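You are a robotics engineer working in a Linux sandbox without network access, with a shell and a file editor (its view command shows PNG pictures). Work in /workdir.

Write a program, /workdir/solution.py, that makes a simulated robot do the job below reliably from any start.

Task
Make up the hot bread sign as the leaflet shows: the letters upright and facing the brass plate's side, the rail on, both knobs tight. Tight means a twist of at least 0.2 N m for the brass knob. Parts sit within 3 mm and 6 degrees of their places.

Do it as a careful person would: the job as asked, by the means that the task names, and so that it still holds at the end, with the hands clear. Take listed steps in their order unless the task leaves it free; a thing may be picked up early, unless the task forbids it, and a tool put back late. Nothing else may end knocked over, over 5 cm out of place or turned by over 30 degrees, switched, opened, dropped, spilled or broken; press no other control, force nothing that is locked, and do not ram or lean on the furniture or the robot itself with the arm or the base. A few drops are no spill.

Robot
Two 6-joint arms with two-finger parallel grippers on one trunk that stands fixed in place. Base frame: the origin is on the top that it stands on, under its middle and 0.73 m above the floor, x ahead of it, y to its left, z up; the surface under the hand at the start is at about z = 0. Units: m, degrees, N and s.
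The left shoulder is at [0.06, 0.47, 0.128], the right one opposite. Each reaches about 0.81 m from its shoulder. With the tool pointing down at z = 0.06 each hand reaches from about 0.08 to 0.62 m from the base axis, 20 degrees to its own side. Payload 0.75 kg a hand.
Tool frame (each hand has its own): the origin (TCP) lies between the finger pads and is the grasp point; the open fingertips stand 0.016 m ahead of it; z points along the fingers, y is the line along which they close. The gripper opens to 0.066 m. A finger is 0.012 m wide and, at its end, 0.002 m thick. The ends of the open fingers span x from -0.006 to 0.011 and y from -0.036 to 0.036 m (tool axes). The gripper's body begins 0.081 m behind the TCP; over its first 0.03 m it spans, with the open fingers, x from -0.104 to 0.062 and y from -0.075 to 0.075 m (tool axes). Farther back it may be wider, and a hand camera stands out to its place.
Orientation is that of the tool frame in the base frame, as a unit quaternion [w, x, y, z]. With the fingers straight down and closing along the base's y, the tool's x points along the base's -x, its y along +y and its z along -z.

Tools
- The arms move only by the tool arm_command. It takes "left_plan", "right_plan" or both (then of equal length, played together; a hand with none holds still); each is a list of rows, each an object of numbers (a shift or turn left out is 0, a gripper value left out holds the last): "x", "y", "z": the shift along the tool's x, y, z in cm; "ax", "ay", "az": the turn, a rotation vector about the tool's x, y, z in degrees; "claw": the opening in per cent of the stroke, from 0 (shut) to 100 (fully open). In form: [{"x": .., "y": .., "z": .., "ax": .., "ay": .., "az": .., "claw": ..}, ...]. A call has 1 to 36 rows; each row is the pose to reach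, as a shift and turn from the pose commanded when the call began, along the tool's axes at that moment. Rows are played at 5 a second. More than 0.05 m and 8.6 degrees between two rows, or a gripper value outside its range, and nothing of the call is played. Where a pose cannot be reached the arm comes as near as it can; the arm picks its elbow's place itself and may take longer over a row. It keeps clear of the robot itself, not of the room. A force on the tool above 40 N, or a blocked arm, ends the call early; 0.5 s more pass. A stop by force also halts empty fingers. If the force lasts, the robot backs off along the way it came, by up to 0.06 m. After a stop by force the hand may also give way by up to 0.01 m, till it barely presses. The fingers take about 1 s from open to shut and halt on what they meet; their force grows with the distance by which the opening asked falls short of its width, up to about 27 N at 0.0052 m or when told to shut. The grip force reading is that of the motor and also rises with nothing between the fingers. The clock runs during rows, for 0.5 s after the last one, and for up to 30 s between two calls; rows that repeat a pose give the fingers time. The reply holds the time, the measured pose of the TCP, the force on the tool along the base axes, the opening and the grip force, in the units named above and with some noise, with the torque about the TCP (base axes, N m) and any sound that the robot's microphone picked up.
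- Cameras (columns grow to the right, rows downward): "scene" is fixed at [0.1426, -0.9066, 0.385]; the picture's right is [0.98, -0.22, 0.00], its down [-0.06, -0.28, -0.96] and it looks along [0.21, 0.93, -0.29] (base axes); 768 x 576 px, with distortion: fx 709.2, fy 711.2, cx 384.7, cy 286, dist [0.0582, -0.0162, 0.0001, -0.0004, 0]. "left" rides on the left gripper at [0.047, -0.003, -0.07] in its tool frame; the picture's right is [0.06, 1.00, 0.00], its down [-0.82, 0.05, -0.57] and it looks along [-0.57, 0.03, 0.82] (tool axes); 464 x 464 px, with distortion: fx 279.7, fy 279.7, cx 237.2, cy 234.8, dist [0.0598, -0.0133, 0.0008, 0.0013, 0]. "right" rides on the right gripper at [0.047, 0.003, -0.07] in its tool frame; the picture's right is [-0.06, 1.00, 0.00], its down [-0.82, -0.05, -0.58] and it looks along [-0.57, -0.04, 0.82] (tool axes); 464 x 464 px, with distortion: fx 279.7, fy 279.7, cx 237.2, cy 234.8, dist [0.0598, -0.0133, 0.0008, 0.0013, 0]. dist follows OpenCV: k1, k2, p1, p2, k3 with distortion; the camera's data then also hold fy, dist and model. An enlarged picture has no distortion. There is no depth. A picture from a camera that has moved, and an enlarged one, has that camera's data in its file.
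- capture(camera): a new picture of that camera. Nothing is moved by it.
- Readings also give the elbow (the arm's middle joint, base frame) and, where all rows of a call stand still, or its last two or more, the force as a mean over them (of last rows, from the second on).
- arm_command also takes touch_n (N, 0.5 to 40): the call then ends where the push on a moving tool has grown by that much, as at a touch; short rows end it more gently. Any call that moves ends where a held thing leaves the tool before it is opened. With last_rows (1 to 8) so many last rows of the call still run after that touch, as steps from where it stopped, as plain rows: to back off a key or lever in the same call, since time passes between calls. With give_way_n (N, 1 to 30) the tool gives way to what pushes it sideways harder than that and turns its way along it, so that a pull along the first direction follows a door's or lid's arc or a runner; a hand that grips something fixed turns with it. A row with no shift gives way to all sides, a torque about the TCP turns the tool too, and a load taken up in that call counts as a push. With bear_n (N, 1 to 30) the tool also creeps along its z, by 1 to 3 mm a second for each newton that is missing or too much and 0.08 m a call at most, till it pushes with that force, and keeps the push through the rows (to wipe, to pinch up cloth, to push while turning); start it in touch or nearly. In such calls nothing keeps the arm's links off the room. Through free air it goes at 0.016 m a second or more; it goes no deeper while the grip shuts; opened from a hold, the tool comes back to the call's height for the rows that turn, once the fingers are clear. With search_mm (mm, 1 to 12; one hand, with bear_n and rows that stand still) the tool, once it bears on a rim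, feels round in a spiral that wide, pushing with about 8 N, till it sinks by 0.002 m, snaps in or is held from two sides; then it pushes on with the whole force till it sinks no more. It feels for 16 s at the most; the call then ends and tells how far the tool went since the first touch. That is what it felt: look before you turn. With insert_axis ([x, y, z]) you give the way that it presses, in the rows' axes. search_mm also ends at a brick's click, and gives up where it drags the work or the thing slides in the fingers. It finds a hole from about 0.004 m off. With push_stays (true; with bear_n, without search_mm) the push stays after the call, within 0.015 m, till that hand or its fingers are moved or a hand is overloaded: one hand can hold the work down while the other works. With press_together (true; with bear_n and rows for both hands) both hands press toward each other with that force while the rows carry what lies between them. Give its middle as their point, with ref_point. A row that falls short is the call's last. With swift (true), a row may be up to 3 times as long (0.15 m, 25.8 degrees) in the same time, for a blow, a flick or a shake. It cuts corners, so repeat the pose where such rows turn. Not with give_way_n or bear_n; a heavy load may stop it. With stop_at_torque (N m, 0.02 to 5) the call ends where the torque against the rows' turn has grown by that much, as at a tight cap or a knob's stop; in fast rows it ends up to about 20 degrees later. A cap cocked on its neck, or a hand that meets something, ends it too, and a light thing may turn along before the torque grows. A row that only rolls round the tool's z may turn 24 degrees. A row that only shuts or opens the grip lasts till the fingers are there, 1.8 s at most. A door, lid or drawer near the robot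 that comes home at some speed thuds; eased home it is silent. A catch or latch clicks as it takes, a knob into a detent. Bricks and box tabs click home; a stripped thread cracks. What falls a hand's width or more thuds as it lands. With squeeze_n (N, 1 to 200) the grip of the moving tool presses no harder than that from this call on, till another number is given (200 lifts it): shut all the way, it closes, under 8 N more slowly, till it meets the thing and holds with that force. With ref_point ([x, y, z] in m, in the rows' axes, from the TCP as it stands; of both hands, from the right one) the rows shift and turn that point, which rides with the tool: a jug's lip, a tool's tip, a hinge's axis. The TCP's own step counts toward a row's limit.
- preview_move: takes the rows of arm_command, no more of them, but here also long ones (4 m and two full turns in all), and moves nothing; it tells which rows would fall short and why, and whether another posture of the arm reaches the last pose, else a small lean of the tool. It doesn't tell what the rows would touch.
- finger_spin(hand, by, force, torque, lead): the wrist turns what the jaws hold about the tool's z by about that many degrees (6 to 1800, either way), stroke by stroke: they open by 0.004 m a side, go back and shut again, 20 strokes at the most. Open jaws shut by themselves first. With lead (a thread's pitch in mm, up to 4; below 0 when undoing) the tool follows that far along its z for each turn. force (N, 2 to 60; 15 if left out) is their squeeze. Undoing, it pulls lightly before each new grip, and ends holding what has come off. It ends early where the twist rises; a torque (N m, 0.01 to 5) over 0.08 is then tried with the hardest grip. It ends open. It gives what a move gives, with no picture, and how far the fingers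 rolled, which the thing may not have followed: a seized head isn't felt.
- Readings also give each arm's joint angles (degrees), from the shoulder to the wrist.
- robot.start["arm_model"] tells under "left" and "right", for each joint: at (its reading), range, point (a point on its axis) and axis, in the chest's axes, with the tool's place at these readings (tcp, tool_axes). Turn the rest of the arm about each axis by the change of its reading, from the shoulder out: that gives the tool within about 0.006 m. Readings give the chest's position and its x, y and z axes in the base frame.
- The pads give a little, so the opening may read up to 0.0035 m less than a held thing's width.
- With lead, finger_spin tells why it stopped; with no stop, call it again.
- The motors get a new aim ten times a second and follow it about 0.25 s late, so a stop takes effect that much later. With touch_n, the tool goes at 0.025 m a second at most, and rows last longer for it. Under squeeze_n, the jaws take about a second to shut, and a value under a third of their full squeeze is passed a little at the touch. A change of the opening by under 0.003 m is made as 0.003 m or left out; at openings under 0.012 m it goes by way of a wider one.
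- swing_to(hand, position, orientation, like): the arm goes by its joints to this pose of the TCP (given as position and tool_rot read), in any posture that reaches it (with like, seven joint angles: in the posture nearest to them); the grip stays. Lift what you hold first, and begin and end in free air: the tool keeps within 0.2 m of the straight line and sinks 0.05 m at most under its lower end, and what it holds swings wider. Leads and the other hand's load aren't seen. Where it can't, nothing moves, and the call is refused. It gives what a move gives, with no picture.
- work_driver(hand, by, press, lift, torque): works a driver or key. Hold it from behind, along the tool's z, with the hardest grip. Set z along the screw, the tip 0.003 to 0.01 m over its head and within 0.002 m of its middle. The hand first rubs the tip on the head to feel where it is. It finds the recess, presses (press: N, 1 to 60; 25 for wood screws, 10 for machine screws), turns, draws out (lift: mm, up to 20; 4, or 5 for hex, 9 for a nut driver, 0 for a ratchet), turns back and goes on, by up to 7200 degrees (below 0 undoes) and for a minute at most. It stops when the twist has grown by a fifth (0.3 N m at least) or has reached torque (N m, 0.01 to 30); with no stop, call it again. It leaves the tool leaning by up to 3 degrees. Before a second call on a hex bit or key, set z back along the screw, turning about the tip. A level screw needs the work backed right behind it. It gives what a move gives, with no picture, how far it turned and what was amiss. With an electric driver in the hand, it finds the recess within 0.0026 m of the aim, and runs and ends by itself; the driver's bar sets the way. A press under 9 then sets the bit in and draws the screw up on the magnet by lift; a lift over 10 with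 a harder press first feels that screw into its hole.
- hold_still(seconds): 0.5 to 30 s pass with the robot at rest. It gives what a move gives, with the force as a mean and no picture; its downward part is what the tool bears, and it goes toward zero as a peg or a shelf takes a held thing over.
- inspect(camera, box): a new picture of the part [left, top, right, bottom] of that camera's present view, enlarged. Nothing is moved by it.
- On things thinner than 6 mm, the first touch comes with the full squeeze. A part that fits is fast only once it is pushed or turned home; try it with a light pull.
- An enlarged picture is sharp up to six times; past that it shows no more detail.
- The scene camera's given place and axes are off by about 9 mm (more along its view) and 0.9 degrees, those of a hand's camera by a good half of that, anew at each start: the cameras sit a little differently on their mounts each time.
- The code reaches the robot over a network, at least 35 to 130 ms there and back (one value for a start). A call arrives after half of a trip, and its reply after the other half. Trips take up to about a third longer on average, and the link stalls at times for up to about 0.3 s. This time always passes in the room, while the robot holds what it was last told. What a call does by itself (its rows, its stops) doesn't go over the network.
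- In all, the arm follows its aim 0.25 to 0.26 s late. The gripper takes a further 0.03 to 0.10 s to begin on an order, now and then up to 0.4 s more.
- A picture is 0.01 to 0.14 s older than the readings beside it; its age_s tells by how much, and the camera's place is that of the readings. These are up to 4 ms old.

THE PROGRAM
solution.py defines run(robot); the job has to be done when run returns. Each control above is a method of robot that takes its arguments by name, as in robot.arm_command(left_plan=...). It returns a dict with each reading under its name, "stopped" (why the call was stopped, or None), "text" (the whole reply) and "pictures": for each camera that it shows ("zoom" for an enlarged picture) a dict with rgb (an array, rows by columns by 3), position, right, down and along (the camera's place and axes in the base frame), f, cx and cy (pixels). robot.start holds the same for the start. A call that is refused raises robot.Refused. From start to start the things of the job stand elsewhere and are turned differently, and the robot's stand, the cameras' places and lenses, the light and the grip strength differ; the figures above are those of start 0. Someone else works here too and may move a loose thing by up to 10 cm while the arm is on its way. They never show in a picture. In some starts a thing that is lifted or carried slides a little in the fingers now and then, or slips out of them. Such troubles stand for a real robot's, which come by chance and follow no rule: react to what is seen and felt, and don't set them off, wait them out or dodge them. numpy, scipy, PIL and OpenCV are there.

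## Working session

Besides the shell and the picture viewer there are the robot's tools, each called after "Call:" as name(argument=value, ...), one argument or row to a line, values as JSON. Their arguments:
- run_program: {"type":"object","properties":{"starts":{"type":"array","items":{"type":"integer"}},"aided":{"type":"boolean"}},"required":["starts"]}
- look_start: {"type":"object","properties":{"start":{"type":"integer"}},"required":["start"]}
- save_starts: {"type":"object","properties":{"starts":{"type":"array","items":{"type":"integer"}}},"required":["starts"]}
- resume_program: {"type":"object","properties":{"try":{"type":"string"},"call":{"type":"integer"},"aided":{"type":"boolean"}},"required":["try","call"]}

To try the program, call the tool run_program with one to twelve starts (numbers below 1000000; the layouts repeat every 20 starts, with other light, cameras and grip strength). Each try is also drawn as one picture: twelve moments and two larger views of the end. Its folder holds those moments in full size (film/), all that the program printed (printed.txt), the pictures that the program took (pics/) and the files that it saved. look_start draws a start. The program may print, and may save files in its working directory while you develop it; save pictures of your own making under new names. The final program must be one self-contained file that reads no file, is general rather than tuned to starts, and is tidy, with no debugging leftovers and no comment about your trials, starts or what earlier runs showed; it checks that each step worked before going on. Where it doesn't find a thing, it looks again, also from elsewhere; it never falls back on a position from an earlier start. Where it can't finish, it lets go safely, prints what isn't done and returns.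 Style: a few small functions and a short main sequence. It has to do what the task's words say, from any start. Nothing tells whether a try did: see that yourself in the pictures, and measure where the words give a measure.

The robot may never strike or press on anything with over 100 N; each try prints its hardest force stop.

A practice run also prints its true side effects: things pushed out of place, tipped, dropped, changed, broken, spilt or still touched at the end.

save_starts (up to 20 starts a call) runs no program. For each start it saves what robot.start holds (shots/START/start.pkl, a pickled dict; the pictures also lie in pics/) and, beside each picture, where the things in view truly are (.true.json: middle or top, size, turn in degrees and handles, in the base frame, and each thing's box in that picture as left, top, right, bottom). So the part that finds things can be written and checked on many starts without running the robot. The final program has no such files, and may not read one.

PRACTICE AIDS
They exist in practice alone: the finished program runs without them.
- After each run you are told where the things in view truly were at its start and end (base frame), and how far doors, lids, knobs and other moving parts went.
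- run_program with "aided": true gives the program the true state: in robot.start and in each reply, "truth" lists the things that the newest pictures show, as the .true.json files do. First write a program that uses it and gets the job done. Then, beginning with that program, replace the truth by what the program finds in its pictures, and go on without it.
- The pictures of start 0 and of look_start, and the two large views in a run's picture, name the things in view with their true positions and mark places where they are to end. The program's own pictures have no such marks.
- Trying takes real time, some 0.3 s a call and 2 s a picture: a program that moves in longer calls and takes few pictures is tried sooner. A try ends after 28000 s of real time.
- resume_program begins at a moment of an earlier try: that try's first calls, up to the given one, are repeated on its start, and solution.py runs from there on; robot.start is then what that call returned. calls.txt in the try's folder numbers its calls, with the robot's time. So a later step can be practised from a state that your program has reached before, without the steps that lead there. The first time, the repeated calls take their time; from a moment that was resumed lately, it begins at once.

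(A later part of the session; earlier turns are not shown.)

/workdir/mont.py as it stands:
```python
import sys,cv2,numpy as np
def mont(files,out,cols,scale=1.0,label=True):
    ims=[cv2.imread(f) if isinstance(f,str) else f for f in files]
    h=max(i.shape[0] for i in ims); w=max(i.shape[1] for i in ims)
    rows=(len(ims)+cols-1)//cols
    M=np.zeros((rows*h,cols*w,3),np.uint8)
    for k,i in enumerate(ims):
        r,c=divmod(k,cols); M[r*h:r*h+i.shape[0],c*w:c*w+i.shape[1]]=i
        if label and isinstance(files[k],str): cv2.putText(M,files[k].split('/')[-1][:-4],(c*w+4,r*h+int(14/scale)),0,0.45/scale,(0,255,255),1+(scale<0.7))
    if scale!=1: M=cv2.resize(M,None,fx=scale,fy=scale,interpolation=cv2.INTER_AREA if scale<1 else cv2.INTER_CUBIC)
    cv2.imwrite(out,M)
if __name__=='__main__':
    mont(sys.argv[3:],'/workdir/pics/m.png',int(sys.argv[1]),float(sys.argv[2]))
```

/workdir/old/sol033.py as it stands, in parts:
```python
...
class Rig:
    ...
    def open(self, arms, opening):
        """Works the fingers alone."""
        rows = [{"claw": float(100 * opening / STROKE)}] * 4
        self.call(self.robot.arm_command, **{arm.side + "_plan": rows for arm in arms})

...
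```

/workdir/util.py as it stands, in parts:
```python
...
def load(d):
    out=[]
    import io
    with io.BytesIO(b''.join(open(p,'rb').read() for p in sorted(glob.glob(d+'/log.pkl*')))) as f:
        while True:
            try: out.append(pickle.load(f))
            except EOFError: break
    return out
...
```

Call:
run_program(
  starts=[1200,1201,1202,1203,1204,1205,1206,1207,1208,1209,1210,1211],
)

```text
start 1200: the program ran to its end; ended at 1344 s after 1076 calls; force stops 0; side effects: none; picture: runs/065_start1200/film.png
truly, at the start (base frame, m): sign base middle [0.291, 0.0, 0.048], turned -84.0 degrees; letter e tile middle [0.231, 0.373, 0.035], turned -67.0 degrees; letter q tile middle [0.249, 0.33, 0.035], turned -67.0 degrees; letter t tile middle [0.286, 0.396, 0.055], turned -67.0 degrees; letter n tile middle [0.304, 0.354, 0.055], turned -67.0 degrees; letter u tile middle [0.227, -0.301, 0.035], turned -85.0 degrees; letter p tile middle [0.23, -0.347, 0.035], turned -85.0 degrees; letter o tile middle [0.286, -0.296, 0.055], turned -85.0 degrees; letter e tile middle [0.29, -0.342, 0.055], turned -85.0 degrees; accented letter a tile middle [0.294, -0.388, 0.055], turned -85.0 degrees; sign rail middle [0.438, -0.004, 0.026], turned -89.0 degrees; brass knob middle [0.512, 0.215, 0.013], turned -165.0 degrees; brass knob middle [0.52, -0.388, 0.013], turned -123.0 degrees; letter r tile middle [0.234, -0.393, 0.035], turned -85.0 degrees; letter block middle [0.261, -0.345, 0.018], turned -85.0 degrees; letter f tile middle [0.322, 0.311, 0.055], turned -67.0 degrees
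truly, at the end (base frame, m): sign base middle [0.291, 0.0, 0.048], turned -85.0 degrees; letter e tile middle [0.305, -0.155, 0.045], turned -85.0 degrees; letter q tile middle [0.288, 0.025, 0.045], turned -85.0 degrees; letter t tile middle [0.301, -0.119, 0.045], turned -85.0 degrees; letter n tile middle [0.298, -0.083, 0.045], turned -84.0 degrees; letter u tile middle [0.291, -0.011, 0.045], turned -84.0 degrees; letter p tile middle [0.276, 0.154, 0.045], turned -85.0 degrees; letter o tile middle [0.283, 0.083, 0.045], turned -85.0 degrees; letter e tile middle [0.294, -0.047, 0.045], turned -85.0 degrees; accented letter a tile middle [0.279, 0.118, 0.045], turned -85.0 degrees; sign rail middle [0.291, -0.001, 0.078], turned -85.0 degrees; brass knob middle [0.273, 0.191, 0.098], turned 125.0 degrees; brass knob middle [0.309, -0.191, 0.098], turned -71.0 degrees; letter r tile middle [0.234, -0.393, 0.035], turned -85.0 degrees; letter f tile middle [0.323, 0.311, 0.055], turned -67.0 degrees; letter block middle [0.261, -0.345, 0.018], turned -86.0 degrees
Setback: the base is no longer where it was
Setback: the base is no longer where it was

start 1201: the program ran to its end; ended at 1216 s after 983 calls; force stops 0; side effects: none; picture: runs/065_start1201/film.png
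truly, at the start (base frame, m): sign base middle [0.266, 0.044, 0.048], turned -74.0 degrees; letter e tile middle [0.357, 0.423, 0.035], turned -90.0 degrees; letter q tile middle [0.357, 0.377, 0.035], turned -90.0 degrees; letter t tile middle [0.417, 0.423, 0.055], turned -90.0 degrees; letter n tile middle [0.417, 0.377, 0.055], turned -90.0 degrees; letter u tile middle [0.18, -0.256, 0.035], turned -81.0 degrees; letter p tile middle [0.187, -0.302, 0.035], turned -81.0 degrees; letter o tile middle [0.239, -0.247, 0.055], turned -81.0 degrees; letter e tile middle [0.246, -0.293, 0.055], turned -81.0 degrees; accented letter a tile middle [0.253, -0.338, 0.055], turned -81.0 degrees; sign rail middle [0.436, 0.031, 0.026], turned -99.0 degrees; brass knob middle [0.182, 0.416, 0.013], turned 164.0 degrees; brass knob middle [0.512, -0.254, 0.013], turned -27.0 degrees; rail rest middle [0.436, 0.031, 0.009], turned -99.0 degrees; letter block middle [0.217, -0.297, 0.018], turned -81.0 degrees; letter r tile middle [0.194, -0.347, 0.035], turned -81.0 degrees
truly, at the end (base frame, m): sign base middle [0.265, 0.044, 0.048], turned -74.0 degrees; letter u tile middle [0.268, 0.034, 0.045], turned -75.0 degrees; letter p tile middle [0.222, 0.193, 0.045], turned -74.0 degrees; letter o tile middle [0.242, 0.124, 0.045], turned -74.0 degrees; letter e tile middle [0.277, -0.001, 0.045], turned -74.0 degrees; accented letter a tile middle [0.232, 0.159, 0.045], turned -74.0 degrees; sign rail middle [0.265, 0.044, 0.077], turned -74.0 degrees; brass knob middle [0.212, 0.229, 0.098], turned 77.0 degrees; brass knob middle [0.317, -0.141, 0.098], turned 153.0 degrees; letter r tile middle [0.195, -0.347, 0.035], turned -82.0 degrees; letter a tile middle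 [0.357, 0.331, 0.035], turned -90.0 degrees; letter f tile middle [0.417, 0.331, 0.055], turned -90.0 degrees; letter block middle [0.388, 0.377, 0.018], turned -90.0 degrees; letter block middle [0.219, -0.297, 0.018], turned -82.0 degrees

start 1202: the program ran to its end; ended at 1208 s after 949 calls; force stops 0; side effects: none; picture: runs/065_start1202/film.png
truly, at the start (base frame, m): sign base middle [0.25, 0.021, 0.048], turned 73.0 degrees; letter e tile middle [0.307, 0.442, 0.035], turned -79.0 degrees; letter q tile middle [0.316, 0.397, 0.035], turned -79.0 degrees; letter t tile middle [0.366, 0.453, 0.055], turned -79.0 degrees; letter n tile middle [0.375, 0.408, 0.055], turned -79.0 degrees; letter u tile middle [0.376, -0.314, 0.035], turned -53.0 degrees; letter p tile middle [0.403, -0.351, 0.035], turned -53.0 degrees; letter o tile middle [0.424, -0.279, 0.055], turned -53.0 degrees; letter e tile middle [0.451, -0.316, 0.055], turned -53.0 degrees; accented letter a tile middle [0.479, -0.353, 0.055], turned -53.0 degrees; sign rail middle [0.417, 0.07, 0.026], turned -88.0 degrees; brass knob middle [0.185, -0.422, 0.013], turned 96.0 degrees; letter r tile middle [0.431, -0.388, 0.035], turned -53.0 degrees; letter block middle [0.428, -0.333, 0.018], turned -53.0 degrees; letter block middle [0.346, 0.402, 0.018], turned -79.0 degrees; letter f tile middle [0.383, 0.363, 0.055], turned -79.0 degrees
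truly, at the end (base frame, m): sign base middle [0.251, 0.021, 0.048], turned 73.0 degrees; letter e tile middle [0.265, 0.065, 0.045], turned 73.0 degrees; letter q tile middle [0.244, -0.003, 0.045], turned 73.0 degrees; letter t tile middle [0.286, 0.134, 0.045], turned 73.0 degrees; letter n tile middle [0.276, 0.1, 0.045], turned 73.0 degrees; letter u tile middle [0.255, 0.031, 0.045], turned 74.0 degrees; letter p tile middle [0.206, -0.127, 0.045], turned 73.0 degrees; letter o tile middle [0.227, -0.059, 0.045], turned 73.0 degrees; letter e tile middle [0.297, 0.169, 0.045], turned 73.0 degrees; accented letter a tile middle [0.217, -0.093, 0.045], turned 73.0 degrees; sign rail middle [0.251, 0.021, 0.078], turned -107.0 degrees; brass knob middle [0.307, 0.204, 0.098], turned -114.0 degrees; brass knob middle [0.195, -0.163, 0.098], turned -59.0 degrees; letter f tile middle [0.384, 0.363, 0.055], turned -79.0 degrees; letter a tile middle [0.325, 0.351, 0.035], turned -79.0 degrees; letter block middle [0.346, 0.402, 0.018], turned -79.0 degrees
Setback: the rail is no longer where it was

start 1203: the program ran to its end; ended at 1238 s after 935 calls; force stops 0; side effects: none; picture: runs/065_start1203/film.png
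truly, at the start (base frame, m): sign base middle [0.232, 0.102, 0.048], turned -92.0 degrees; letter e tile middle [0.238, 0.479, 0.035], turned -93.0 degrees; letter q tile middle [0.235, 0.433, 0.035], turned -93.0 degrees; letter t tile middle [0.298, 0.476, 0.055], turned -93.0 degrees; letter n tile middle [0.295, 0.43, 0.055], turned -93.0 degrees; letter u tile middle [0.188, -0.16, 0.035], turned -99.0 degrees; letter p tile middle [0.181, -0.206, 0.035], turned -99.0 degrees; letter o tile middle [0.247, -0.17, 0.055], turned -99.0 degrees; letter e tile middle [0.24, -0.215, 0.055], turned -99.0 degrees; accented letter a tile middle [0.232, -0.261, 0.055], turned -99.0 degrees; sign rail middle [0.379, 0.06, 0.026], turned -80.0 degrees; brass knob middle [0.401, 0.536, 0.013], turned -167.0 degrees; brass knob middle [0.382, -0.205, 0.013], turned 154.0 degrees; leaflet middle [0.588, 0.193, 0.133], turned -81.0 degrees; letter block middle [0.211, -0.211, 0.018], turned -99.0 degrees; letter f tile middle [0.293, 0.384, 0.055], turned -93.0 degrees
truly, at the end (base frame, m): sign base middle [0.23, 0.102, 0.048], turned -92.0 degrees; letter e tile middle [0.224, -0.053, 0.045], turned -92.0 degrees; letter q tile middle [0.23, 0.127, 0.045], turned -92.0 degrees; letter t tile middle [0.226, -0.016, 0.045], turned -92.0 degrees; letter n tile middle [0.227, 0.019, 0.045], turned -92.0 degrees; letter u tile middle [0.229, 0.092, 0.045], turned -92.0 degrees; letter p tile middle [0.235, 0.257, 0.045], turned -92.0 degrees; letter o tile middle [0.232, 0.185, 0.045], turned -92.0 degrees; letter e tile middle [0.228, 0.056, 0.045], turned -92.0 degrees; accented letter a tile middle [0.234, 0.221, 0.045], turned -92.0 degrees; sign rail middle [0.23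, 0.102, 0.077], turned -92.0 degrees; brass knob middle [0.237, 0.294, 0.098], turned 115.0 degrees; brass knob middle [0.223, -0.09, 0.098], turned 134.0 degrees; letter f tile middle [0.293, 0.384, 0.055], turned -93.0 degrees; letter a tile middle [0.234, 0.388, 0.035], turned -93.0 degrees; letter block middle [0.267, 0.432, 0.018], turned -93.0 degrees

start 1204: the program ran to its end; ended at 1118 s after 889 calls; force stops 0; side effects: none; picture: runs/065_start1204/film.png
truly, at the start (base frame, m): sign base middle [0.232, -0.029, 0.048], turned 73.0 degrees; letter e tile middle [0.285, 0.371, 0.035], turned -71.0 degrees; letter q tile middle [0.3, 0.328, 0.035], turned -71.0 degrees; letter t tile middle [0.342, 0.391, 0.055], turned -71.0 degrees; letter n tile middle [0.357, 0.348, 0.055], turned -71.0 degrees; letter u tile middle [0.248, -0.339, 0.035], turned -58.0 degrees; letter p tile middle [0.273, -0.378, 0.035], turned -58.0 degrees; letter o tile middle [0.299, -0.307, 0.055], turned -58.0 degrees; letter e tile middle [0.324, -0.346, 0.055], turned -58.0 degrees; accented letter a tile middle [0.348, -0.385, 0.055], turned -58.0 degrees; sign rail middle [0.421, 0.022, 0.026], turned -89.0 degrees; brass knob middle [0.498, -0.085, 0.013], turned -80.0 degrees; brass knob middle [0.54, -0.297, 0.013], turned -136.0 degrees; rail rest middle [0.421, 0.022, 0.009], turned -89.0 degrees; letter a tile middle [0.316, 0.285, 0.035], turned -71.0 degrees; letter r tile middle [0.298, -0.417, 0.035], turned -58.0 degrees
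truly, at the end (base frame, m): sign base middle [0.231, -0.029, 0.048], turned 73.0 degrees; letter e tile middle [0.246, 0.016, 0.045], turned 73.0 degrees; letter q tile middle [0.225, -0.053, 0.045], turned 73.0 degrees; letter t tile middle [0.267, 0.085, 0.045], turned 73.0 degrees; letter n tile middle [0.256, 0.05, 0.045], turned 73.0 degrees; letter u tile middle [0.235, -0.018, 0.045], turned 72.0 degrees; letter p tile middle [0.187, -0.177, 0.045], turned 73.0 degrees; letter o tile middle [0.207, -0.108, 0.045], turned 73.0 degrees; letter e tile middle [0.277, 0.12, 0.045], turned 73.0 degrees; accented letter a tile middle [0.197, -0.143, 0.045], turned 73.0 degrees; sign rail middle [0.231, -0.029, 0.077], turned -107.0 degrees; brass knob middle [0.287, 0.155, 0.098], turned -78.0 degrees; brass knob middle [0.175, -0.212, 0.098], turned -18.0 degrees; letter r tile middle [0.298, -0.417, 0.035], turned -58.0 degrees; letter f tile middle [0.372, 0.305, 0.055], turned -71.0 degrees; letter block middle [0.329, 0.338, 0.018], turned -71.0 degrees

start 1205: the program ran to its end; ended at 1198 s after 1005 calls; force stops 0; side effects: none; picture: runs/065_start1205/film.png
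truly, at the start (base frame, m): sign base middle [0.302, -0.02, 0.048], turned -88.0 degrees; letter e tile middle [0.307, 0.394, 0.035], turned -87.0 degrees; letter q tile middle [0.309, 0.349, 0.035], turned -87.0 degrees; letter t tile middle [0.367, 0.398, 0.055], turned -87.0 degrees; letter n tile middle [0.369, 0.352, 0.055], turned -87.0 degrees; letter u tile middle [0.325, -0.305, 0.035], turned -88.0 degrees; letter p tile middle [0.327, -0.351, 0.035], turned -88.0 degrees; letter o tile middle [0.385, -0.302, 0.055], turned -88.0 degrees; letter e tile middle [0.387, -0.348, 0.055], turned -88.0 degrees; accented letter a tile middle [0.389, -0.394, 0.055], turned -88.0 degrees; sign rail middle [0.403, 0.016, 0.026], turned -95.0 degrees; brass knob middle [0.464, 0.295, 0.013], turned 23.0 degrees; brass knob middle [0.177, -0.189, 0.013], turned -74.0 degrees; rail rest middle [0.422, 0.028, 0.009], turned -86.0 degrees; letter block middle [0.358, -0.35, 0.018], turned -88.0 degrees; letter r tile middle [0.329, -0.397, 0.035], turned -88.0 degrees
truly, at the end (base frame, m): sign base middle [0.298, -0.02, 0.048], turned -89.0 degrees; letter e tile middle [0.299, -0.175, 0.045], turned -89.0 degrees; letter q tile middle [0.297, 0.004, 0.045], turned -89.0 degrees; letter t tile middle [0.298, -0.139, 0.045], turned -89.0 degrees; letter n tile middle [0.298, -0.103, 0.045], turned -89.0 degrees; letter u tile middle [0.297, -0.032, 0.045], turned -89.0 degrees; letter p tile middle [0.295, 0.135, 0.045], turned -89.0 degrees; letter o tile middle [0.296, 0.063, 0.045], turned -89.0 degrees; letter e tile middle [0.298, -0.067, 0.045], turned -89.0 degrees; accented letter a tile middle [0.296, 0.099, 0.045], turned -89.0 degrees; sign rail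 middle [0.297, -0.02, 0.078], turned -89.0 degrees; brass knob middle [0.295, 0.172, 0.099], turned -45.0 degrees; brass knob middle [0.3, -0.212, 0.098], turned -118.0 degrees; letter r tile middle [0.33, -0.396, 0.035], turned -88.0 degrees; letter f tile middle [0.372, 0.306, 0.055], turned -87.0 degrees; letter a tile middle [0.312, 0.303, 0.035], turned -87.0 degrees

start 1206: the program ran to its end; ended at 1335 s after 1082 calls; force stops 0; side effects: none; picture: runs/065_start1206/film.png
truly, at the start (base frame, m): sign base middle [0.331, -0.004, 0.048], turned -91.0 degrees; letter e tile middle [0.213, 0.376, 0.035], turned -74.0 degrees; letter q tile middle [0.226, 0.332, 0.035], turned -74.0 degrees; letter t tile middle [0.27, 0.393, 0.055], turned -74.0 degrees; letter n tile middle [0.283, 0.349, 0.055], turned -74.0 degrees; letter u tile middle [0.22, -0.342, 0.035], turned -104.0 degrees; letter p tile middle [0.209, -0.387, 0.035], turned -104.0 degrees; letter o tile middle [0.278, -0.357, 0.055], turned -104.0 degrees; letter e tile middle [0.267, -0.401, 0.055], turned -104.0 degrees; accented letter a tile middle [0.256, -0.446, 0.055], turned -104.0 degrees; sign rail middle [0.429, -0.025, 0.026], turned -87.0 degrees; brass knob middle [0.143, -0.003, 0.013], turned -7.0 degrees; brass knob middle [0.45, -0.362, 0.013], turned -107.0 degrees; letter f tile middle [0.296, 0.305, 0.055], turned -74.0 degrees; letter block middle [0.239, -0.394, 0.018], turned -104.0 degrees; letter r tile middle [0.198, -0.431, 0.035], turned -104.0 degrees
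truly, at the end (base frame, m): sign base middle [0.328, -0.004, 0.048], turned -91.0 degrees; letter e tile middle [0.327, -0.159, 0.045], turned -91.0 degrees; letter q tile middle [0.328, 0.02, 0.045], turned -91.0 degrees; letter t tile middle [0.327, -0.123, 0.045], turned -91.0 degrees; letter n tile middle [0.327, -0.087, 0.045], turned -91.0 degrees; letter u tile middle [0.328, -0.015, 0.045], turned -91.0 degrees; letter p tile middle [0.33, 0.15, 0.045], turned -91.0 degrees; letter o tile middle [0.329, 0.078, 0.045], turned -91.0 degrees; letter e tile middle [0.328, -0.051, 0.045], turned -91.0 degrees; accented letter a tile middle [0.329, 0.114, 0.045], turned -90.0 degrees; sign rail middle [0.329, -0.005, 0.077], turned -91.0 degrees; brass knob middle [0.33, 0.188, 0.098], turned -120.0 degrees; brass knob middle [0.326, -0.196, 0.098], turned -32.0 degrees; letter f tile middle [0.297, 0.305, 0.055], turned -74.0 degrees; letter block middle [0.255, 0.34, 0.018], turned -74.0 degrees; letter r tile middle [0.199, -0.432, 0.035], turned -104.0 degrees
Setback: the knob is no longer where it was

start 1207: the program ran to its end; ended at 1313 s after 997 calls; force stops 0; side effects: none; picture: runs/065_start1207/film.png
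truly, at the start (base frame, m): sign base middle [0.191, 0.095, 0.048], turned -85.0 degrees; letter e tile middle [0.223, 0.487, 0.035], turned -94.0 degrees; letter q tile middle [0.22, 0.441, 0.035], turned -94.0 degrees; letter n tile middle [0.28, 0.437, 0.055], turned -94.0 degrees; letter u tile middle [0.199, -0.216, 0.035], turned -67.0 degrees; letter p tile middle [0.217, -0.258, 0.035], turned -67.0 degrees; letter o tile middle [0.254, -0.193, 0.055], turned -67.0 degrees; letter e tile middle [0.272, -0.235, 0.055], turned -67.0 degrees; accented letter a tile middle [0.29, -0.277, 0.055], turned -67.0 degrees; sign rail middle [0.311, 0.1, 0.026], turned -85.0 degrees; brass knob middle [0.454, -0.234, 0.013], turned 153.0 degrees; rail rest middle [0.311, 0.1, 0.009], turned -85.0 degrees; leaflet middle [0.571, 0.117, 0.133], turned -78.0 degrees; letter block middle [0.245, -0.246, 0.018], turned -67.0 degrees; letter r tile middle [0.235, -0.301, 0.035], turned -67.0 degrees; letter f tile middle [0.277, 0.391, 0.055], turned -94.0 degrees
truly, at the end (base frame, m): sign base middle [0.19, 0.096, 0.048], turned -85.0 degrees; letter e tile middle [0.202, -0.059, 0.045], turned -85.0 degrees; letter n tile middle [0.196, 0.013, 0.045], turned -85.0 degrees; letter o tile middle [0.182, 0.178, 0.045], turned -85.0 degrees; sign rail middle [0.19, 0.096, 0.078], turned -85.0 degrees; brass knob middle [0.173, 0.287, 0.098], turned 32.0 degrees; brass knob middle [0.206, -0.096, 0.098], turned 173.0 degrees; letter f tile middle [0.277, 0.391, 0.055], turned -93.0 degrees; letter a tile middle [0.217, 0.395, 0.035], turned -93.0 degrees; letter block middle [0.25, 0.439, 0.018], turned -93.0 degrees; letter r tile middle [0.236, -0.3, 0.035],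 turned -67.0 degrees; letter block middle [0.246, -0.246, 0.018], turned -67.0 degrees
Setback: the knob is no longer where it was

start 1208: the program ran to its end; ended at 1220 s after 939 calls; force stops 0; side effects: none; picture: runs/065_start1208/film.png
truly, at the start (base frame, m): sign base middle [0.237, 0.119, 0.048], turned -89.0 degrees; letter e tile middle [0.262, 0.52, 0.035], turned -58.0 degrees; letter q tile middle [0.286, 0.481, 0.035], turned -58.0 degrees; letter t tile middle [0.312, 0.552, 0.055], turned -58.0 degrees; letter n tile middle [0.337, 0.513, 0.055], turned -58.0 degrees; letter u tile middle [0.202, -0.217, 0.035], turned -70.0 degrees; letter p tile middle [0.218, -0.26, 0.035], turned -70.0 degrees; letter o tile middle [0.259, -0.197, 0.055], turned -70.0 degrees; letter e tile middle [0.274, -0.24, 0.055], turned -70.0 degrees; accented letter a tile middle [0.29, -0.283, 0.055], turned -70.0 degrees; sign rail middle [0.388, 0.097, 0.026], turned -78.0 degrees; brass knob middle [0.47, 0.432, 0.013], turned 132.0 degrees; brass knob middle [0.475, -0.168, 0.013], turned -105.0 degrees; letter block middle [0.247, -0.25, 0.018], turned -70.0 degrees; rail rest middle [0.376, 0.112, 0.009], turned -97.0 degrees; letter r tile middle [0.234, -0.304, 0.035], turned -70.0 degrees
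truly, at the end (base frame, m): sign base middle [0.236, 0.119, 0.048], turned -89.0 degrees; letter e tile middle [0.238, -0.037, 0.045], turned -89.0 degrees; letter q tile middle [0.235, 0.144, 0.045], turned -89.0 degrees; letter t tile middle [0.238, 0.0, 0.045], turned -89.0 degrees; letter n tile middle [0.237, 0.036, 0.045], turned -89.0 degrees; letter u tile middle [0.236, 0.108, 0.045], turned -89.0 degrees; letter p tile middle [0.233, 0.274, 0.045], turned -89.0 degrees; letter o tile middle [0.234, 0.202, 0.045], turned -89.0 degrees; letter e tile middle [0.236, 0.072, 0.045], turned -89.0 degrees; accented letter a tile middle [0.234, 0.237, 0.045], turned -89.0 degrees; sign rail middle [0.236, 0.119, 0.078], turned -89.0 degrees; brass knob middle [0.233, 0.311, 0.098], turned 57.0 degrees; brass knob middle [0.239, -0.073, 0.098], turned 124.0 degrees; letter f tile middle [0.361, 0.474, 0.055], turned -58.0 degrees; letter a tile middle [0.311, 0.442, 0.035], turned -58.0 degrees; letter block middle [0.312, 0.497, 0.018], turned -58.0 degrees

start 1209: the program ran to its end; ended at 1177 s after 938 calls; force stops 0; side effects: none; picture: runs/065_start1209/film.png
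truly, at the start (base frame, m): sign base middle [0.202, -0.068, 0.048], turned -92.0 degrees; letter e tile middle [0.34, 0.402, 0.035], turned -118.0 degrees; letter q tile middle [0.318, 0.361, 0.035], turned -118.0 degrees; letter t tile middle [0.392, 0.373, 0.055], turned -118.0 degrees; letter n tile middle [0.371, 0.333, 0.055], turned -118.0 degrees; letter u tile middle [0.361, -0.306, 0.035], turned -85.0 degrees; letter p tile middle [0.365, -0.352, 0.035], turned -85.0 degrees; letter o tile middle [0.421, -0.301, 0.055], turned -85.0 degrees; letter e tile middle [0.424, -0.347, 0.055], turned -85.0 degrees; accented letter a tile middle [0.428, -0.393, 0.055], turned -85.0 degrees; sign rail middle [0.376, 0.029, 0.026], turned -67.0 degrees; brass knob middle [0.107, 0.297, 0.013], turned 139.0 degrees; brass knob middle [0.4, -0.209, 0.013], turned -95.0 degrees; letter r tile middle [0.368, -0.398, 0.035], turned -85.0 degrees; letter block middle [0.345, 0.347, 0.018], turned -118.0 degrees; letter block middle [0.395, -0.35, 0.018], turned -85.0 degrees
truly, at the end (base frame, m): sign base middle [0.201, -0.069, 0.048], turned -92.0 degrees; letter e tile middle [0.195, -0.223, 0.045], turned -92.0 degrees; letter q tile middle [0.202, -0.044, 0.045], turned -92.0 degrees; letter t tile middle [0.196, -0.187, 0.045], turned -92.0 degrees; letter u tile middle [0.2, -0.08, 0.045], turned -92.0 degrees; letter p tile middle [0.206, 0.087, 0.045], turned -92.0 degrees; letter o tile middle [0.203, 0.015, 0.045], turned -92.0 degrees; letter e tile middle [0.199, -0.115, 0.045], turned -92.0 degrees; accented letter a tile middle [0.204, 0.051, 0.045], turned -92.0 degrees; sign rail middle [0.201, -0.068, 0.078], turned -92.0 degrees; brass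 knob middle [0.208, 0.123, 0.098], turned 34.0 degrees; brass knob middle [0.194, -0.261, 0.098], turned -136.0 degrees; letter r tile middle [0.37, -0.398, 0.035], turned -85.0 degrees; letter a tile middle [0.297, 0.32, 0.035], turned -118.0 degrees; letter f tile middle [0.349, 0.292, 0.055], turned -118.0 degrees; letter block middle [0.345, 0.346, 0.018], turned -118.0 degrees

start 1210: the program ran to its end; ended at 1433 s after 1093 calls; force stops 0; side effects: none; picture: runs/065_start1210/film.png
truly, at the start (base frame, m): sign base middle [0.21, 0.089, 0.048], turned 85.0 degrees; letter e tile middle [0.231, 0.483, 0.035], turned -106.0 degrees; letter q tile middle [0.219, 0.439, 0.035], turned -106.0 degrees; letter t tile middle [0.289, 0.467, 0.055], turned -106.0 degrees; letter n tile middle [0.277, 0.423, 0.055], turned -106.0 degrees; letter u tile middle [0.107, -0.211, 0.035], turned -103.0 degrees; letter p tile middle [0.097, -0.256, 0.035], turned -103.0 degrees; letter o tile middle [0.165, -0.225, 0.055], turned -103.0 degrees; letter e tile middle [0.155, -0.27, 0.055], turned -103.0 degrees; accented letter a tile middle [0.145, -0.315, 0.055], turned -103.0 degrees; sign rail middle [0.415, 0.058, 0.013], turned -95.0 degrees; brass knob middle [0.369, 0.38, 0.013], turned -139.0 degrees; brass knob middle [0.253, -0.33, 0.013], turned 149.0 degrees; rail rest middle [0.346, 0.068, 0.009], turned -89.0 degrees; leaflet middle [0.555, 0.131, 0.133], turned -88.0 degrees; letter block middle [0.126, -0.263, 0.018], turned -103.0 degrees
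truly, at the end (base frame, m): sign base middle [0.208, 0.09, 0.048], turned 86.0 degrees; letter e tile middle [0.212, 0.137, 0.045], turned 86.0 degrees; letter q tile middle [0.206, 0.065, 0.045], turned 86.0 degrees; letter t tile middle [0.217, 0.209, 0.045], turned 86.0 degrees; letter n tile middle [0.214, 0.172, 0.045], turned 86.0 degrees; letter u tile middle [0.209, 0.101, 0.045], turned 87.0 degrees; letter p tile middle [0.197, -0.065, 0.045], turned 86.0 degrees; letter o tile middle [0.202, 0.007, 0.045], turned 86.0 degrees; letter e tile middle [0.219, 0.244, 0.045], turned 86.0 degrees; accented letter a tile middle [0.199, -0.029, 0.045], turned 86.0 degrees; sign rail middle [0.208, 0.089, 0.077], turned -94.0 degrees; brass knob middle [0.222, 0.281, 0.098], turned 81.0 degrees; brass knob middle [0.194, -0.102, 0.098], turned 170.0 degrees; letter f tile middle [0.265, 0.378, 0.055], turned -106.0 degrees; letter a tile middle [0.207, 0.394, 0.035], turned -106.0 degrees; letter block middle [0.249, 0.43, 0.018], turned -106.0 degrees
Setback: the knob is no longer where it was

start 1211: the program ran to its end; ended at 1257 s after 1009 calls; force stops 0; side effects: none; picture: runs/065_start1211/film.png
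truly, at the start (base frame, m): sign base middle [0.227, 0.121, 0.048], turned -87.0 degrees; letter e tile middle [0.215, 0.541, 0.035], turned -79.0 degrees; letter q tile middle [0.224, 0.496, 0.035], turned -79.0 degrees; letter t tile middle [0.274, 0.553, 0.055], turned -79.0 degrees; letter n tile middle [0.283, 0.507, 0.055], turned -79.0 degrees; letter u tile middle [0.194, -0.157, 0.035], turned -100.0 degrees; letter p tile middle [0.186, -0.202, 0.035], turned -100.0 degrees; letter o tile middle [0.253, -0.167, 0.055], turned -100.0 degrees; letter e tile middle [0.245, -0.212, 0.055], turned -100.0 degrees; accented letter a tile middle [0.237, -0.258, 0.055], turned -100.0 degrees; sign rail middle [0.351, 0.103, 0.026], turned 94.0 degrees; brass knob middle [0.001, 0.143, 0.013], turned -117.0 degrees; brass knob middle [0.357, -0.248, 0.013], turned 91.0 degrees; letter block middle [0.216, -0.207, 0.018], turned -100.0 degrees; leaflet middle [0.54, 0.02, 0.133], turned -96.0 degrees; letter r tile middle [0.178, -0.248, 0.035], turned -100.0 degrees
truly, at the end (base frame, m): sign base middle [0.226, 0.121, 0.048], turned -87.0 degrees; letter e tile middle [0.233, -0.035, 0.045], turned -87.0 degrees; letter q tile middle [0.224, 0.145, 0.045], turned -87.0 degrees; letter t tile middle [0.232, 0.001, 0.045], turned -87.0 degrees; letter n tile middle [0.23, 0.037, 0.045], turned -87.0 degrees; letter u tile middle [0.226, 0.11, 0.045], turned -88.0 degrees; letter p tile middle [0.218, 0.276, 0.045], turned -87.0 degrees; letter o tile middle [0.222, 0.203, 0.045], turned -87.0 degrees; letter e tile middle [0.228, 0.074, 0.045], turned -87.0 degrees; accented letter a tile middle [0.22, 0.24, 0.045], turned -87.0 degrees; sign rail middle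 [0.227, 0.12, 0.077], turned 93.0 degrees; brass knob middle [0.217, 0.312, 0.098], turned 174.0 degrees; brass knob middle [0.235, -0.071, 0.098], turned 53.0 degrees; letter f tile middle [0.293, 0.462, 0.055], turned -79.0 degrees; letter a tile middle [0.234, 0.451, 0.035], turned -79.0 degrees; letter block middle [0.255, 0.502, 0.018], turned -79.0 degrees
```

```bash
cd /workdir && cat hid6.py; echo -----; cat hid7.py; echo ----; cat hid8.py; for d in runs/065*; do echo $d $(cat $d/printed.txt 2>/dev/null | tr '\n' '|'); done
```

```text
import sys,glob,json,cv2,numpy as np
from mont import mont
X=[(36*(k-4)+(11 if k>2 else -11))/1000 for k in range(9)]
B=[('824',(.232,-.029,73),(0,1,2,3,4,5,6,7,8)),('829',(.2,-.068,-92),(3,6,7,8)),('830',(.21,.089,85),(0,)),('933',(.269,-.029,-95),(3,6,7)),('333326',(.33,-.004,-91),(6,7,8)),('987651',(.225,.122,-87),(4,))]
out=[]; num=lambda f:int(f.split('/')[-1].split('_')[0])
for s,(x,y,a),ks in B:
  for k in ks:
    ax=np.array([np.cos(np.radians(a)),np.sin(np.radians(a)),0]); p=np.array([x,y,.045])+X[k]*ax; back=np.array([-ax[1],ax[0],0])
    C=[]
    for f in sorted(glob.glob(f'runs/06[23]_start{s}/pics/*t.json'),key=num):
        c=json.load(open(f)); d=p-np.array(c['position']); r=np.linalg.norm(d)
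        if num(f)>110 and abs(c['position'][2]-.29)<.025 and d@c['along']/r>.82 and .1<np.linalg.norm(d[:2])<.23 and abs(d@c['right'])<.04 and d@c['down']<0 and d@back>0: C.append(f)
    if not C: print('none',s,k); continue
    f=C[-1][:-5]+'.png'
    if any(f==g for g,_ in out): continue
    im=cv2.imread(f)[:260,72:392][::-1,::-1]; im=cv2.resize((255*(im/255)**.7).astype(np.uint8),None,fx=1.15,fy=1.15); cv2.putText(im,f'{s} {"PAOQUENTE"[k]} {num(f)}',(4,20),0,.7,(0,255,255),2); out.append((f,im))
mont([i for _,i in out],'pics/m.png',4)
-----
import sys,glob,json,cv2,numpy as np
from mont import mont
out=[]; num=lambda f:int(f.split('/')[-1].split('_')[0])
def add(s,f):
    im=cv2.resize(cv2.imread(f),(464,464)); im=(255*(im/255)**.7).astype(np.uint8); cv2.putText(im,s+' '+f.split('/')[-1][:-4],(4,455),0,.9,(0,255,255),2); out.append(im)
for d in sorted(glob.glob('runs/06[23]_*')):
    Z=sorted(glob.glob(d+'/pics/*zoom*.png'),key=num); N=[num(f) for f in Z]; print(d[14:],N)
    if d[14:] in ('821','822','824','831'):
        last=0
        for f in Z:
            if num(f)>140 and num(f)-last>40: add(d[14:],f)
            last=num(f)
d='runs/062_start826'
F=[f for f in sorted(glob.glob(d+'/pics/*t.png'),key=num) if 570<num(f)<800]
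print([(num(f),f.split('_')[-1][0],round(json.load(open(f[:-4]+'.json'))['position'][2]*1000)) for f in F])
mont(out,'pics/m.png',5,.6)
----
import sys,glob,json,cv2,numpy as np
from mont import mont
out=[]; num=lambda f:int(f.split('/')[-1].split('_')[0])
def add(s,f):
    im=cv2.resize(cv2.imread(f)[70:290,125:345],None,fx=1.4,fy=1.4,interpolation=cv2.INTER_CUBIC); im=(255*(im/255)**.7).astype(np.uint8); cv2.putText(im,s+' '+f.split('/')[-1][:-4]+' z%d'%(1000*json.load(open(f[:-4]+'.json'))['position'][2]),(4,300),0,.55,(0,255,255),2); out.append(im)
for s,z in (('831',410),('821',955),('822',884)):
    d='runs/062_start'+s
    F=[f for f in sorted(glob.glob(d+'/pics/*t.png'),key=num) if num(f)<z and json.load(open(f[:-4]+'.json'))['position'][2]<.25]
    print([f.split('/')[-1] for f in F[-12:]])
    for f in F[-(10 if s=='831' else 5):]: add(s,f)
mont(out,'pics/m.png',5)
runs/065_start1200 Setback: the base is no longer where it was|Setback: the base is no longer where it was|
runs/065_start1201
runs/065_start1202 Setback: the rail is no longer where it was|
runs/065_start1203
runs/065_start1204
runs/065_start1205
runs/065_start1206 Setback: the knob is no longer where it was|
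runs/065_start1207 Setback: the knob is no longer where it was|
runs/065_start1208
runs/065_start1209
runs/065_start1210 Setback: the knob is no longer where it was|
runs/065_start1211
```

View /workdir/runs/065_start1207/film.png

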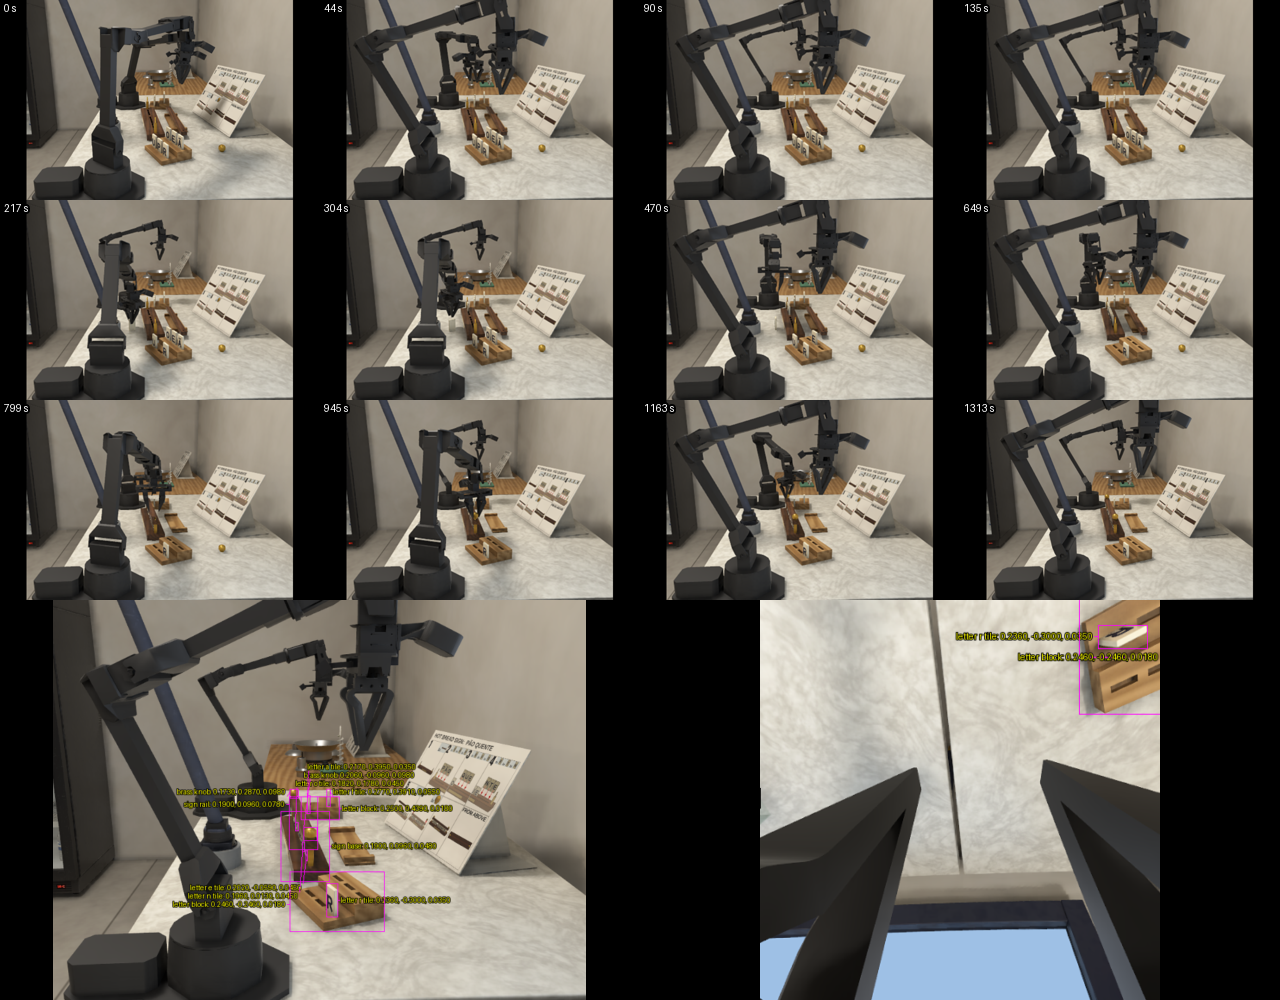

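```bash
cd /workdir && sed -e "s/^B=.*/B=[('1201',(.265,.044,-74),(3,6,7,8)),('1207',(.19,.096,-85),(0,1,2,3,4,5,7,8)),('1209',(.201,-.069,-92),(6,8))]/" -e 's/06\[23\]/065/' hid6.py > hid9.py && python3 hid9.py
```

```text
(no output)
```

View /workdir/pics/m.png

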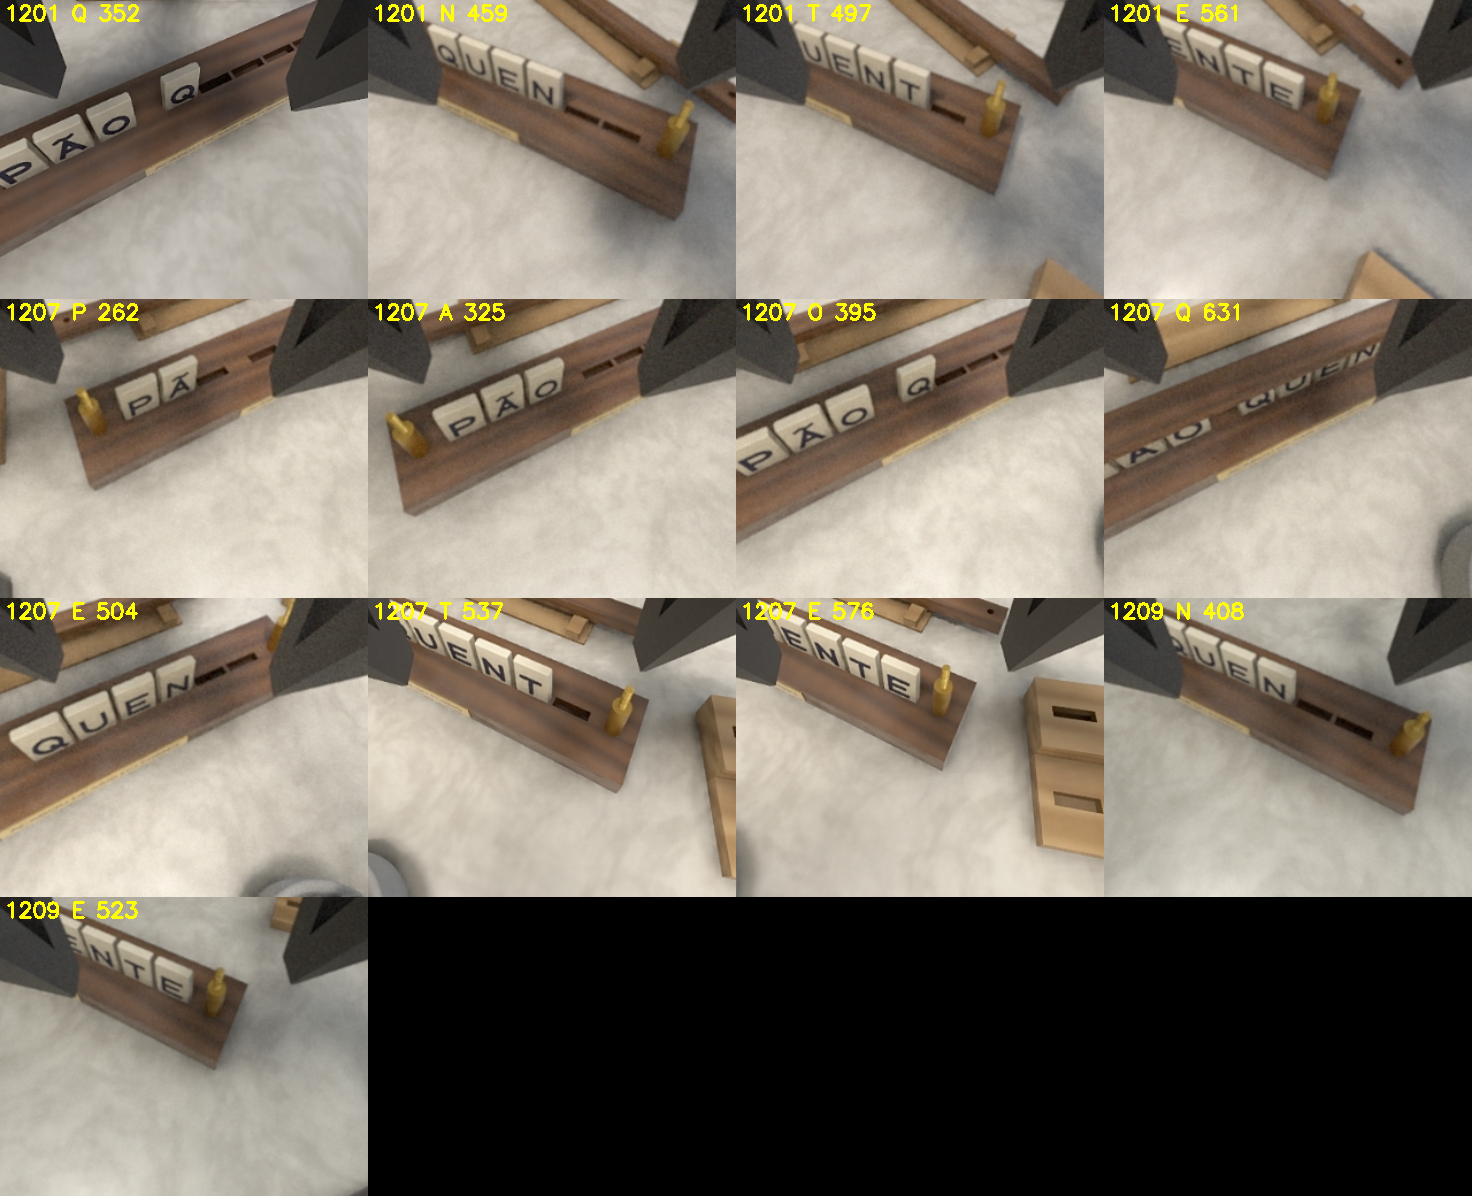

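```bash
cd /workdir && cat > hid10.py <<'EOF'
import sys,glob,json,cv2,numpy as np
from mont import mont
out=[]; num=lambda f:int(f.split('/')[-1].split('_')[0])
def add(s,f):
    im=cv2.resize(cv2.imread(f),(464,464)); im=(255*(im/255)**.7).astype(np.uint8); cv2.putText(im,s+' '+f.split('/')[-1][:-4],(4,455),0,.9,(0,255,255),2); out.append(im)
for d in sorted(glob.glob('runs/'+sys.argv[1]+'_*')):
    Z=sorted(glob.glob(d+'/pics/*zoom*.png'),key=num); N=[num(f) for f in Z]; print(d[14:],N)
EOF
python3 hid10.py 065; python3 - <<'EOF'
import glob,json
num=lambda f:int(f.split('/')[-1].split('_')[0])
d='/workdir/runs/065_start1200'
F=sorted(glob.glob(d+'/pics/*t.json'),key=num)
print(' '.join(f"{num(f)}{f.split('_')[-1][0]}{round(json.load(open(f))['position'][2]*100)}" for f in F))
EOF
```

```text
1200 [18, 109, 116, 123]
1201 [18, 26, 117, 122, 129]
1202 [18, 26, 111, 115, 122]
1203 [15, 20, 104, 111, 118]
1204 [18, 26, 113, 120, 127]
1205 [18, 111, 115, 122]
1206 [15, 104, 111, 118, 699, 703, 707]
1207 [15, 20, 121, 128, 135, 644, 648, 652]
1208 [15, 20, 99, 106, 113]
1209 [18, 23, 128, 135, 142]
1210 [15, 20, 113, 120, 127, 713, 717, 722]
1211 [15, 20, 123, 130, 137]
0l31 0r32 6l40 13r40 17r28 25l33 29l28 32l28 39r34 43r28 46r28 53l40 59r40 63r40 66r40 72l40 76l40 80l40 83l40 87l40 93r40 96r40 100r40 104r40 107r28 115l28 122r28 131r26 134r16 139r19 145r18 147r13 152r12 156r12 158r16 165l26 167l15 175l17 180l20 181l20 183l15 199l28 204r26 207r18 212r20 217r18 220r13 224r12 226r16 233l26 235l15 240l18 245l20 246l20 249l15 259l28 265r24 267r16 272r18 278r18 279r18 281r13 293l28 298l26 300l16 307l19 313l20 314l20 316l15 326l28 334r26 336r16 341r18 346r20 347r20 351r15 362r29 365r26 367r18 374r20 379r20 380r20 383r15 397r29 402l24 404l16 410l18 416l18 417l18 420l13 432r29 439l27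 441l18 446l21 451l17 453l13 459l12 461l16 467r27 469r16 475r18 481r20 488r29 492r18 494r14 500r12 502r16 507r25 509r14 515r17 520r19 527r29 531r17 534r13 538r11 540r15 544r27 546r16 553r18 558r20 559r20 561r15 575r29 585l26 587l16 592l19 597l17 599l13 605l11 607l15 613r26 615r16 620r18 625r20 626r20 629r15 643r29 648l26 651r27 653l14 654r14 660l22 661r22 663l21 664r21 665l21 666r21 668l19 669r19 680l20 681r20 688r27 690r12 694r16 699r21 700r21 703r19 709r18 712r22 716r27 719r22 723r18 745r18 766r18 786r18 806r18 829r17 849r17 871r17 878r17 885r17 895r21 901l26 903l12 907l15 912l20 913l20 916l18 924l17 927l21 931l27 933l21 937l18 960l18 981l18 1003l17 1027l17 1050l17 1070l17 1092l17 1099l17 1110l17 1120l17 1130l21
```

```bash
cd /workdir && D=runs/065_start1200/pics; python3 mont.py 5 0.66 $D/481_right.png $D/488_right.png $D/520_right.png $D/558_right.png $D/575_right.png runs/065_start1206/pics/699_zoom.png runs/065_start1207/pics/644_zoom.png runs/065_start1210/pics/713_zoom.png;  python3 - <<'EOF'
import glob,json
num=lambda f:int(f.split('/')[-1].split('_')[0])
for s,z in (('1206',699),('1207',644),('1210',713)):
    d='/workdir/runs/065_start'+s
    F=[f for f in sorted(glob.glob(d+'/pics/*t.json'),key=num) if z-70<num(f)<z+60]
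    print(s,' '.join(f"{num(f)}{f.split('_')[-1][0]}{round(json.load(open(f))['position'][2]*100)}" for f in F))
EOF
```

```text
1206 633r28 638l26 642r26 644l14 645r14 651l22 652r22 654l21 655r21 656l21 657r21 660l19 661r19 671l20 672r19 679r26 682r12 689r28 692r40 695r40 698r28 702r28 706r28 711r26 713r12 717r15 722r20 723r20 725r18 730r17 733r21 737r27 739r21 743r18
1207 576r28 581l26 584r26 586l14 587r14 593l23 594r23 596l21 597r21 598l21 599r21 602l19 603r18 612l20 613r19 620r26 622r12 631l28 636r40 640r40 643r28 647r27 651r28 656r25 658r13 662r16 667r21 668r21 671r19 676r18 679r22 683r26 685r21 689r17
1210 646r13 652l26 655r26 657l12 658r12 664l21 665r21 667l21 668r21 669l21 670r21 672l19 673r19 681l20 682r19 689r26 691r12 700l29 706r40 709r40 712r27 716r28 721r28 726r26 728r12 733r16 738r21 739r21 742r19 748r18 751r22 755r27 757r21 762r18
```

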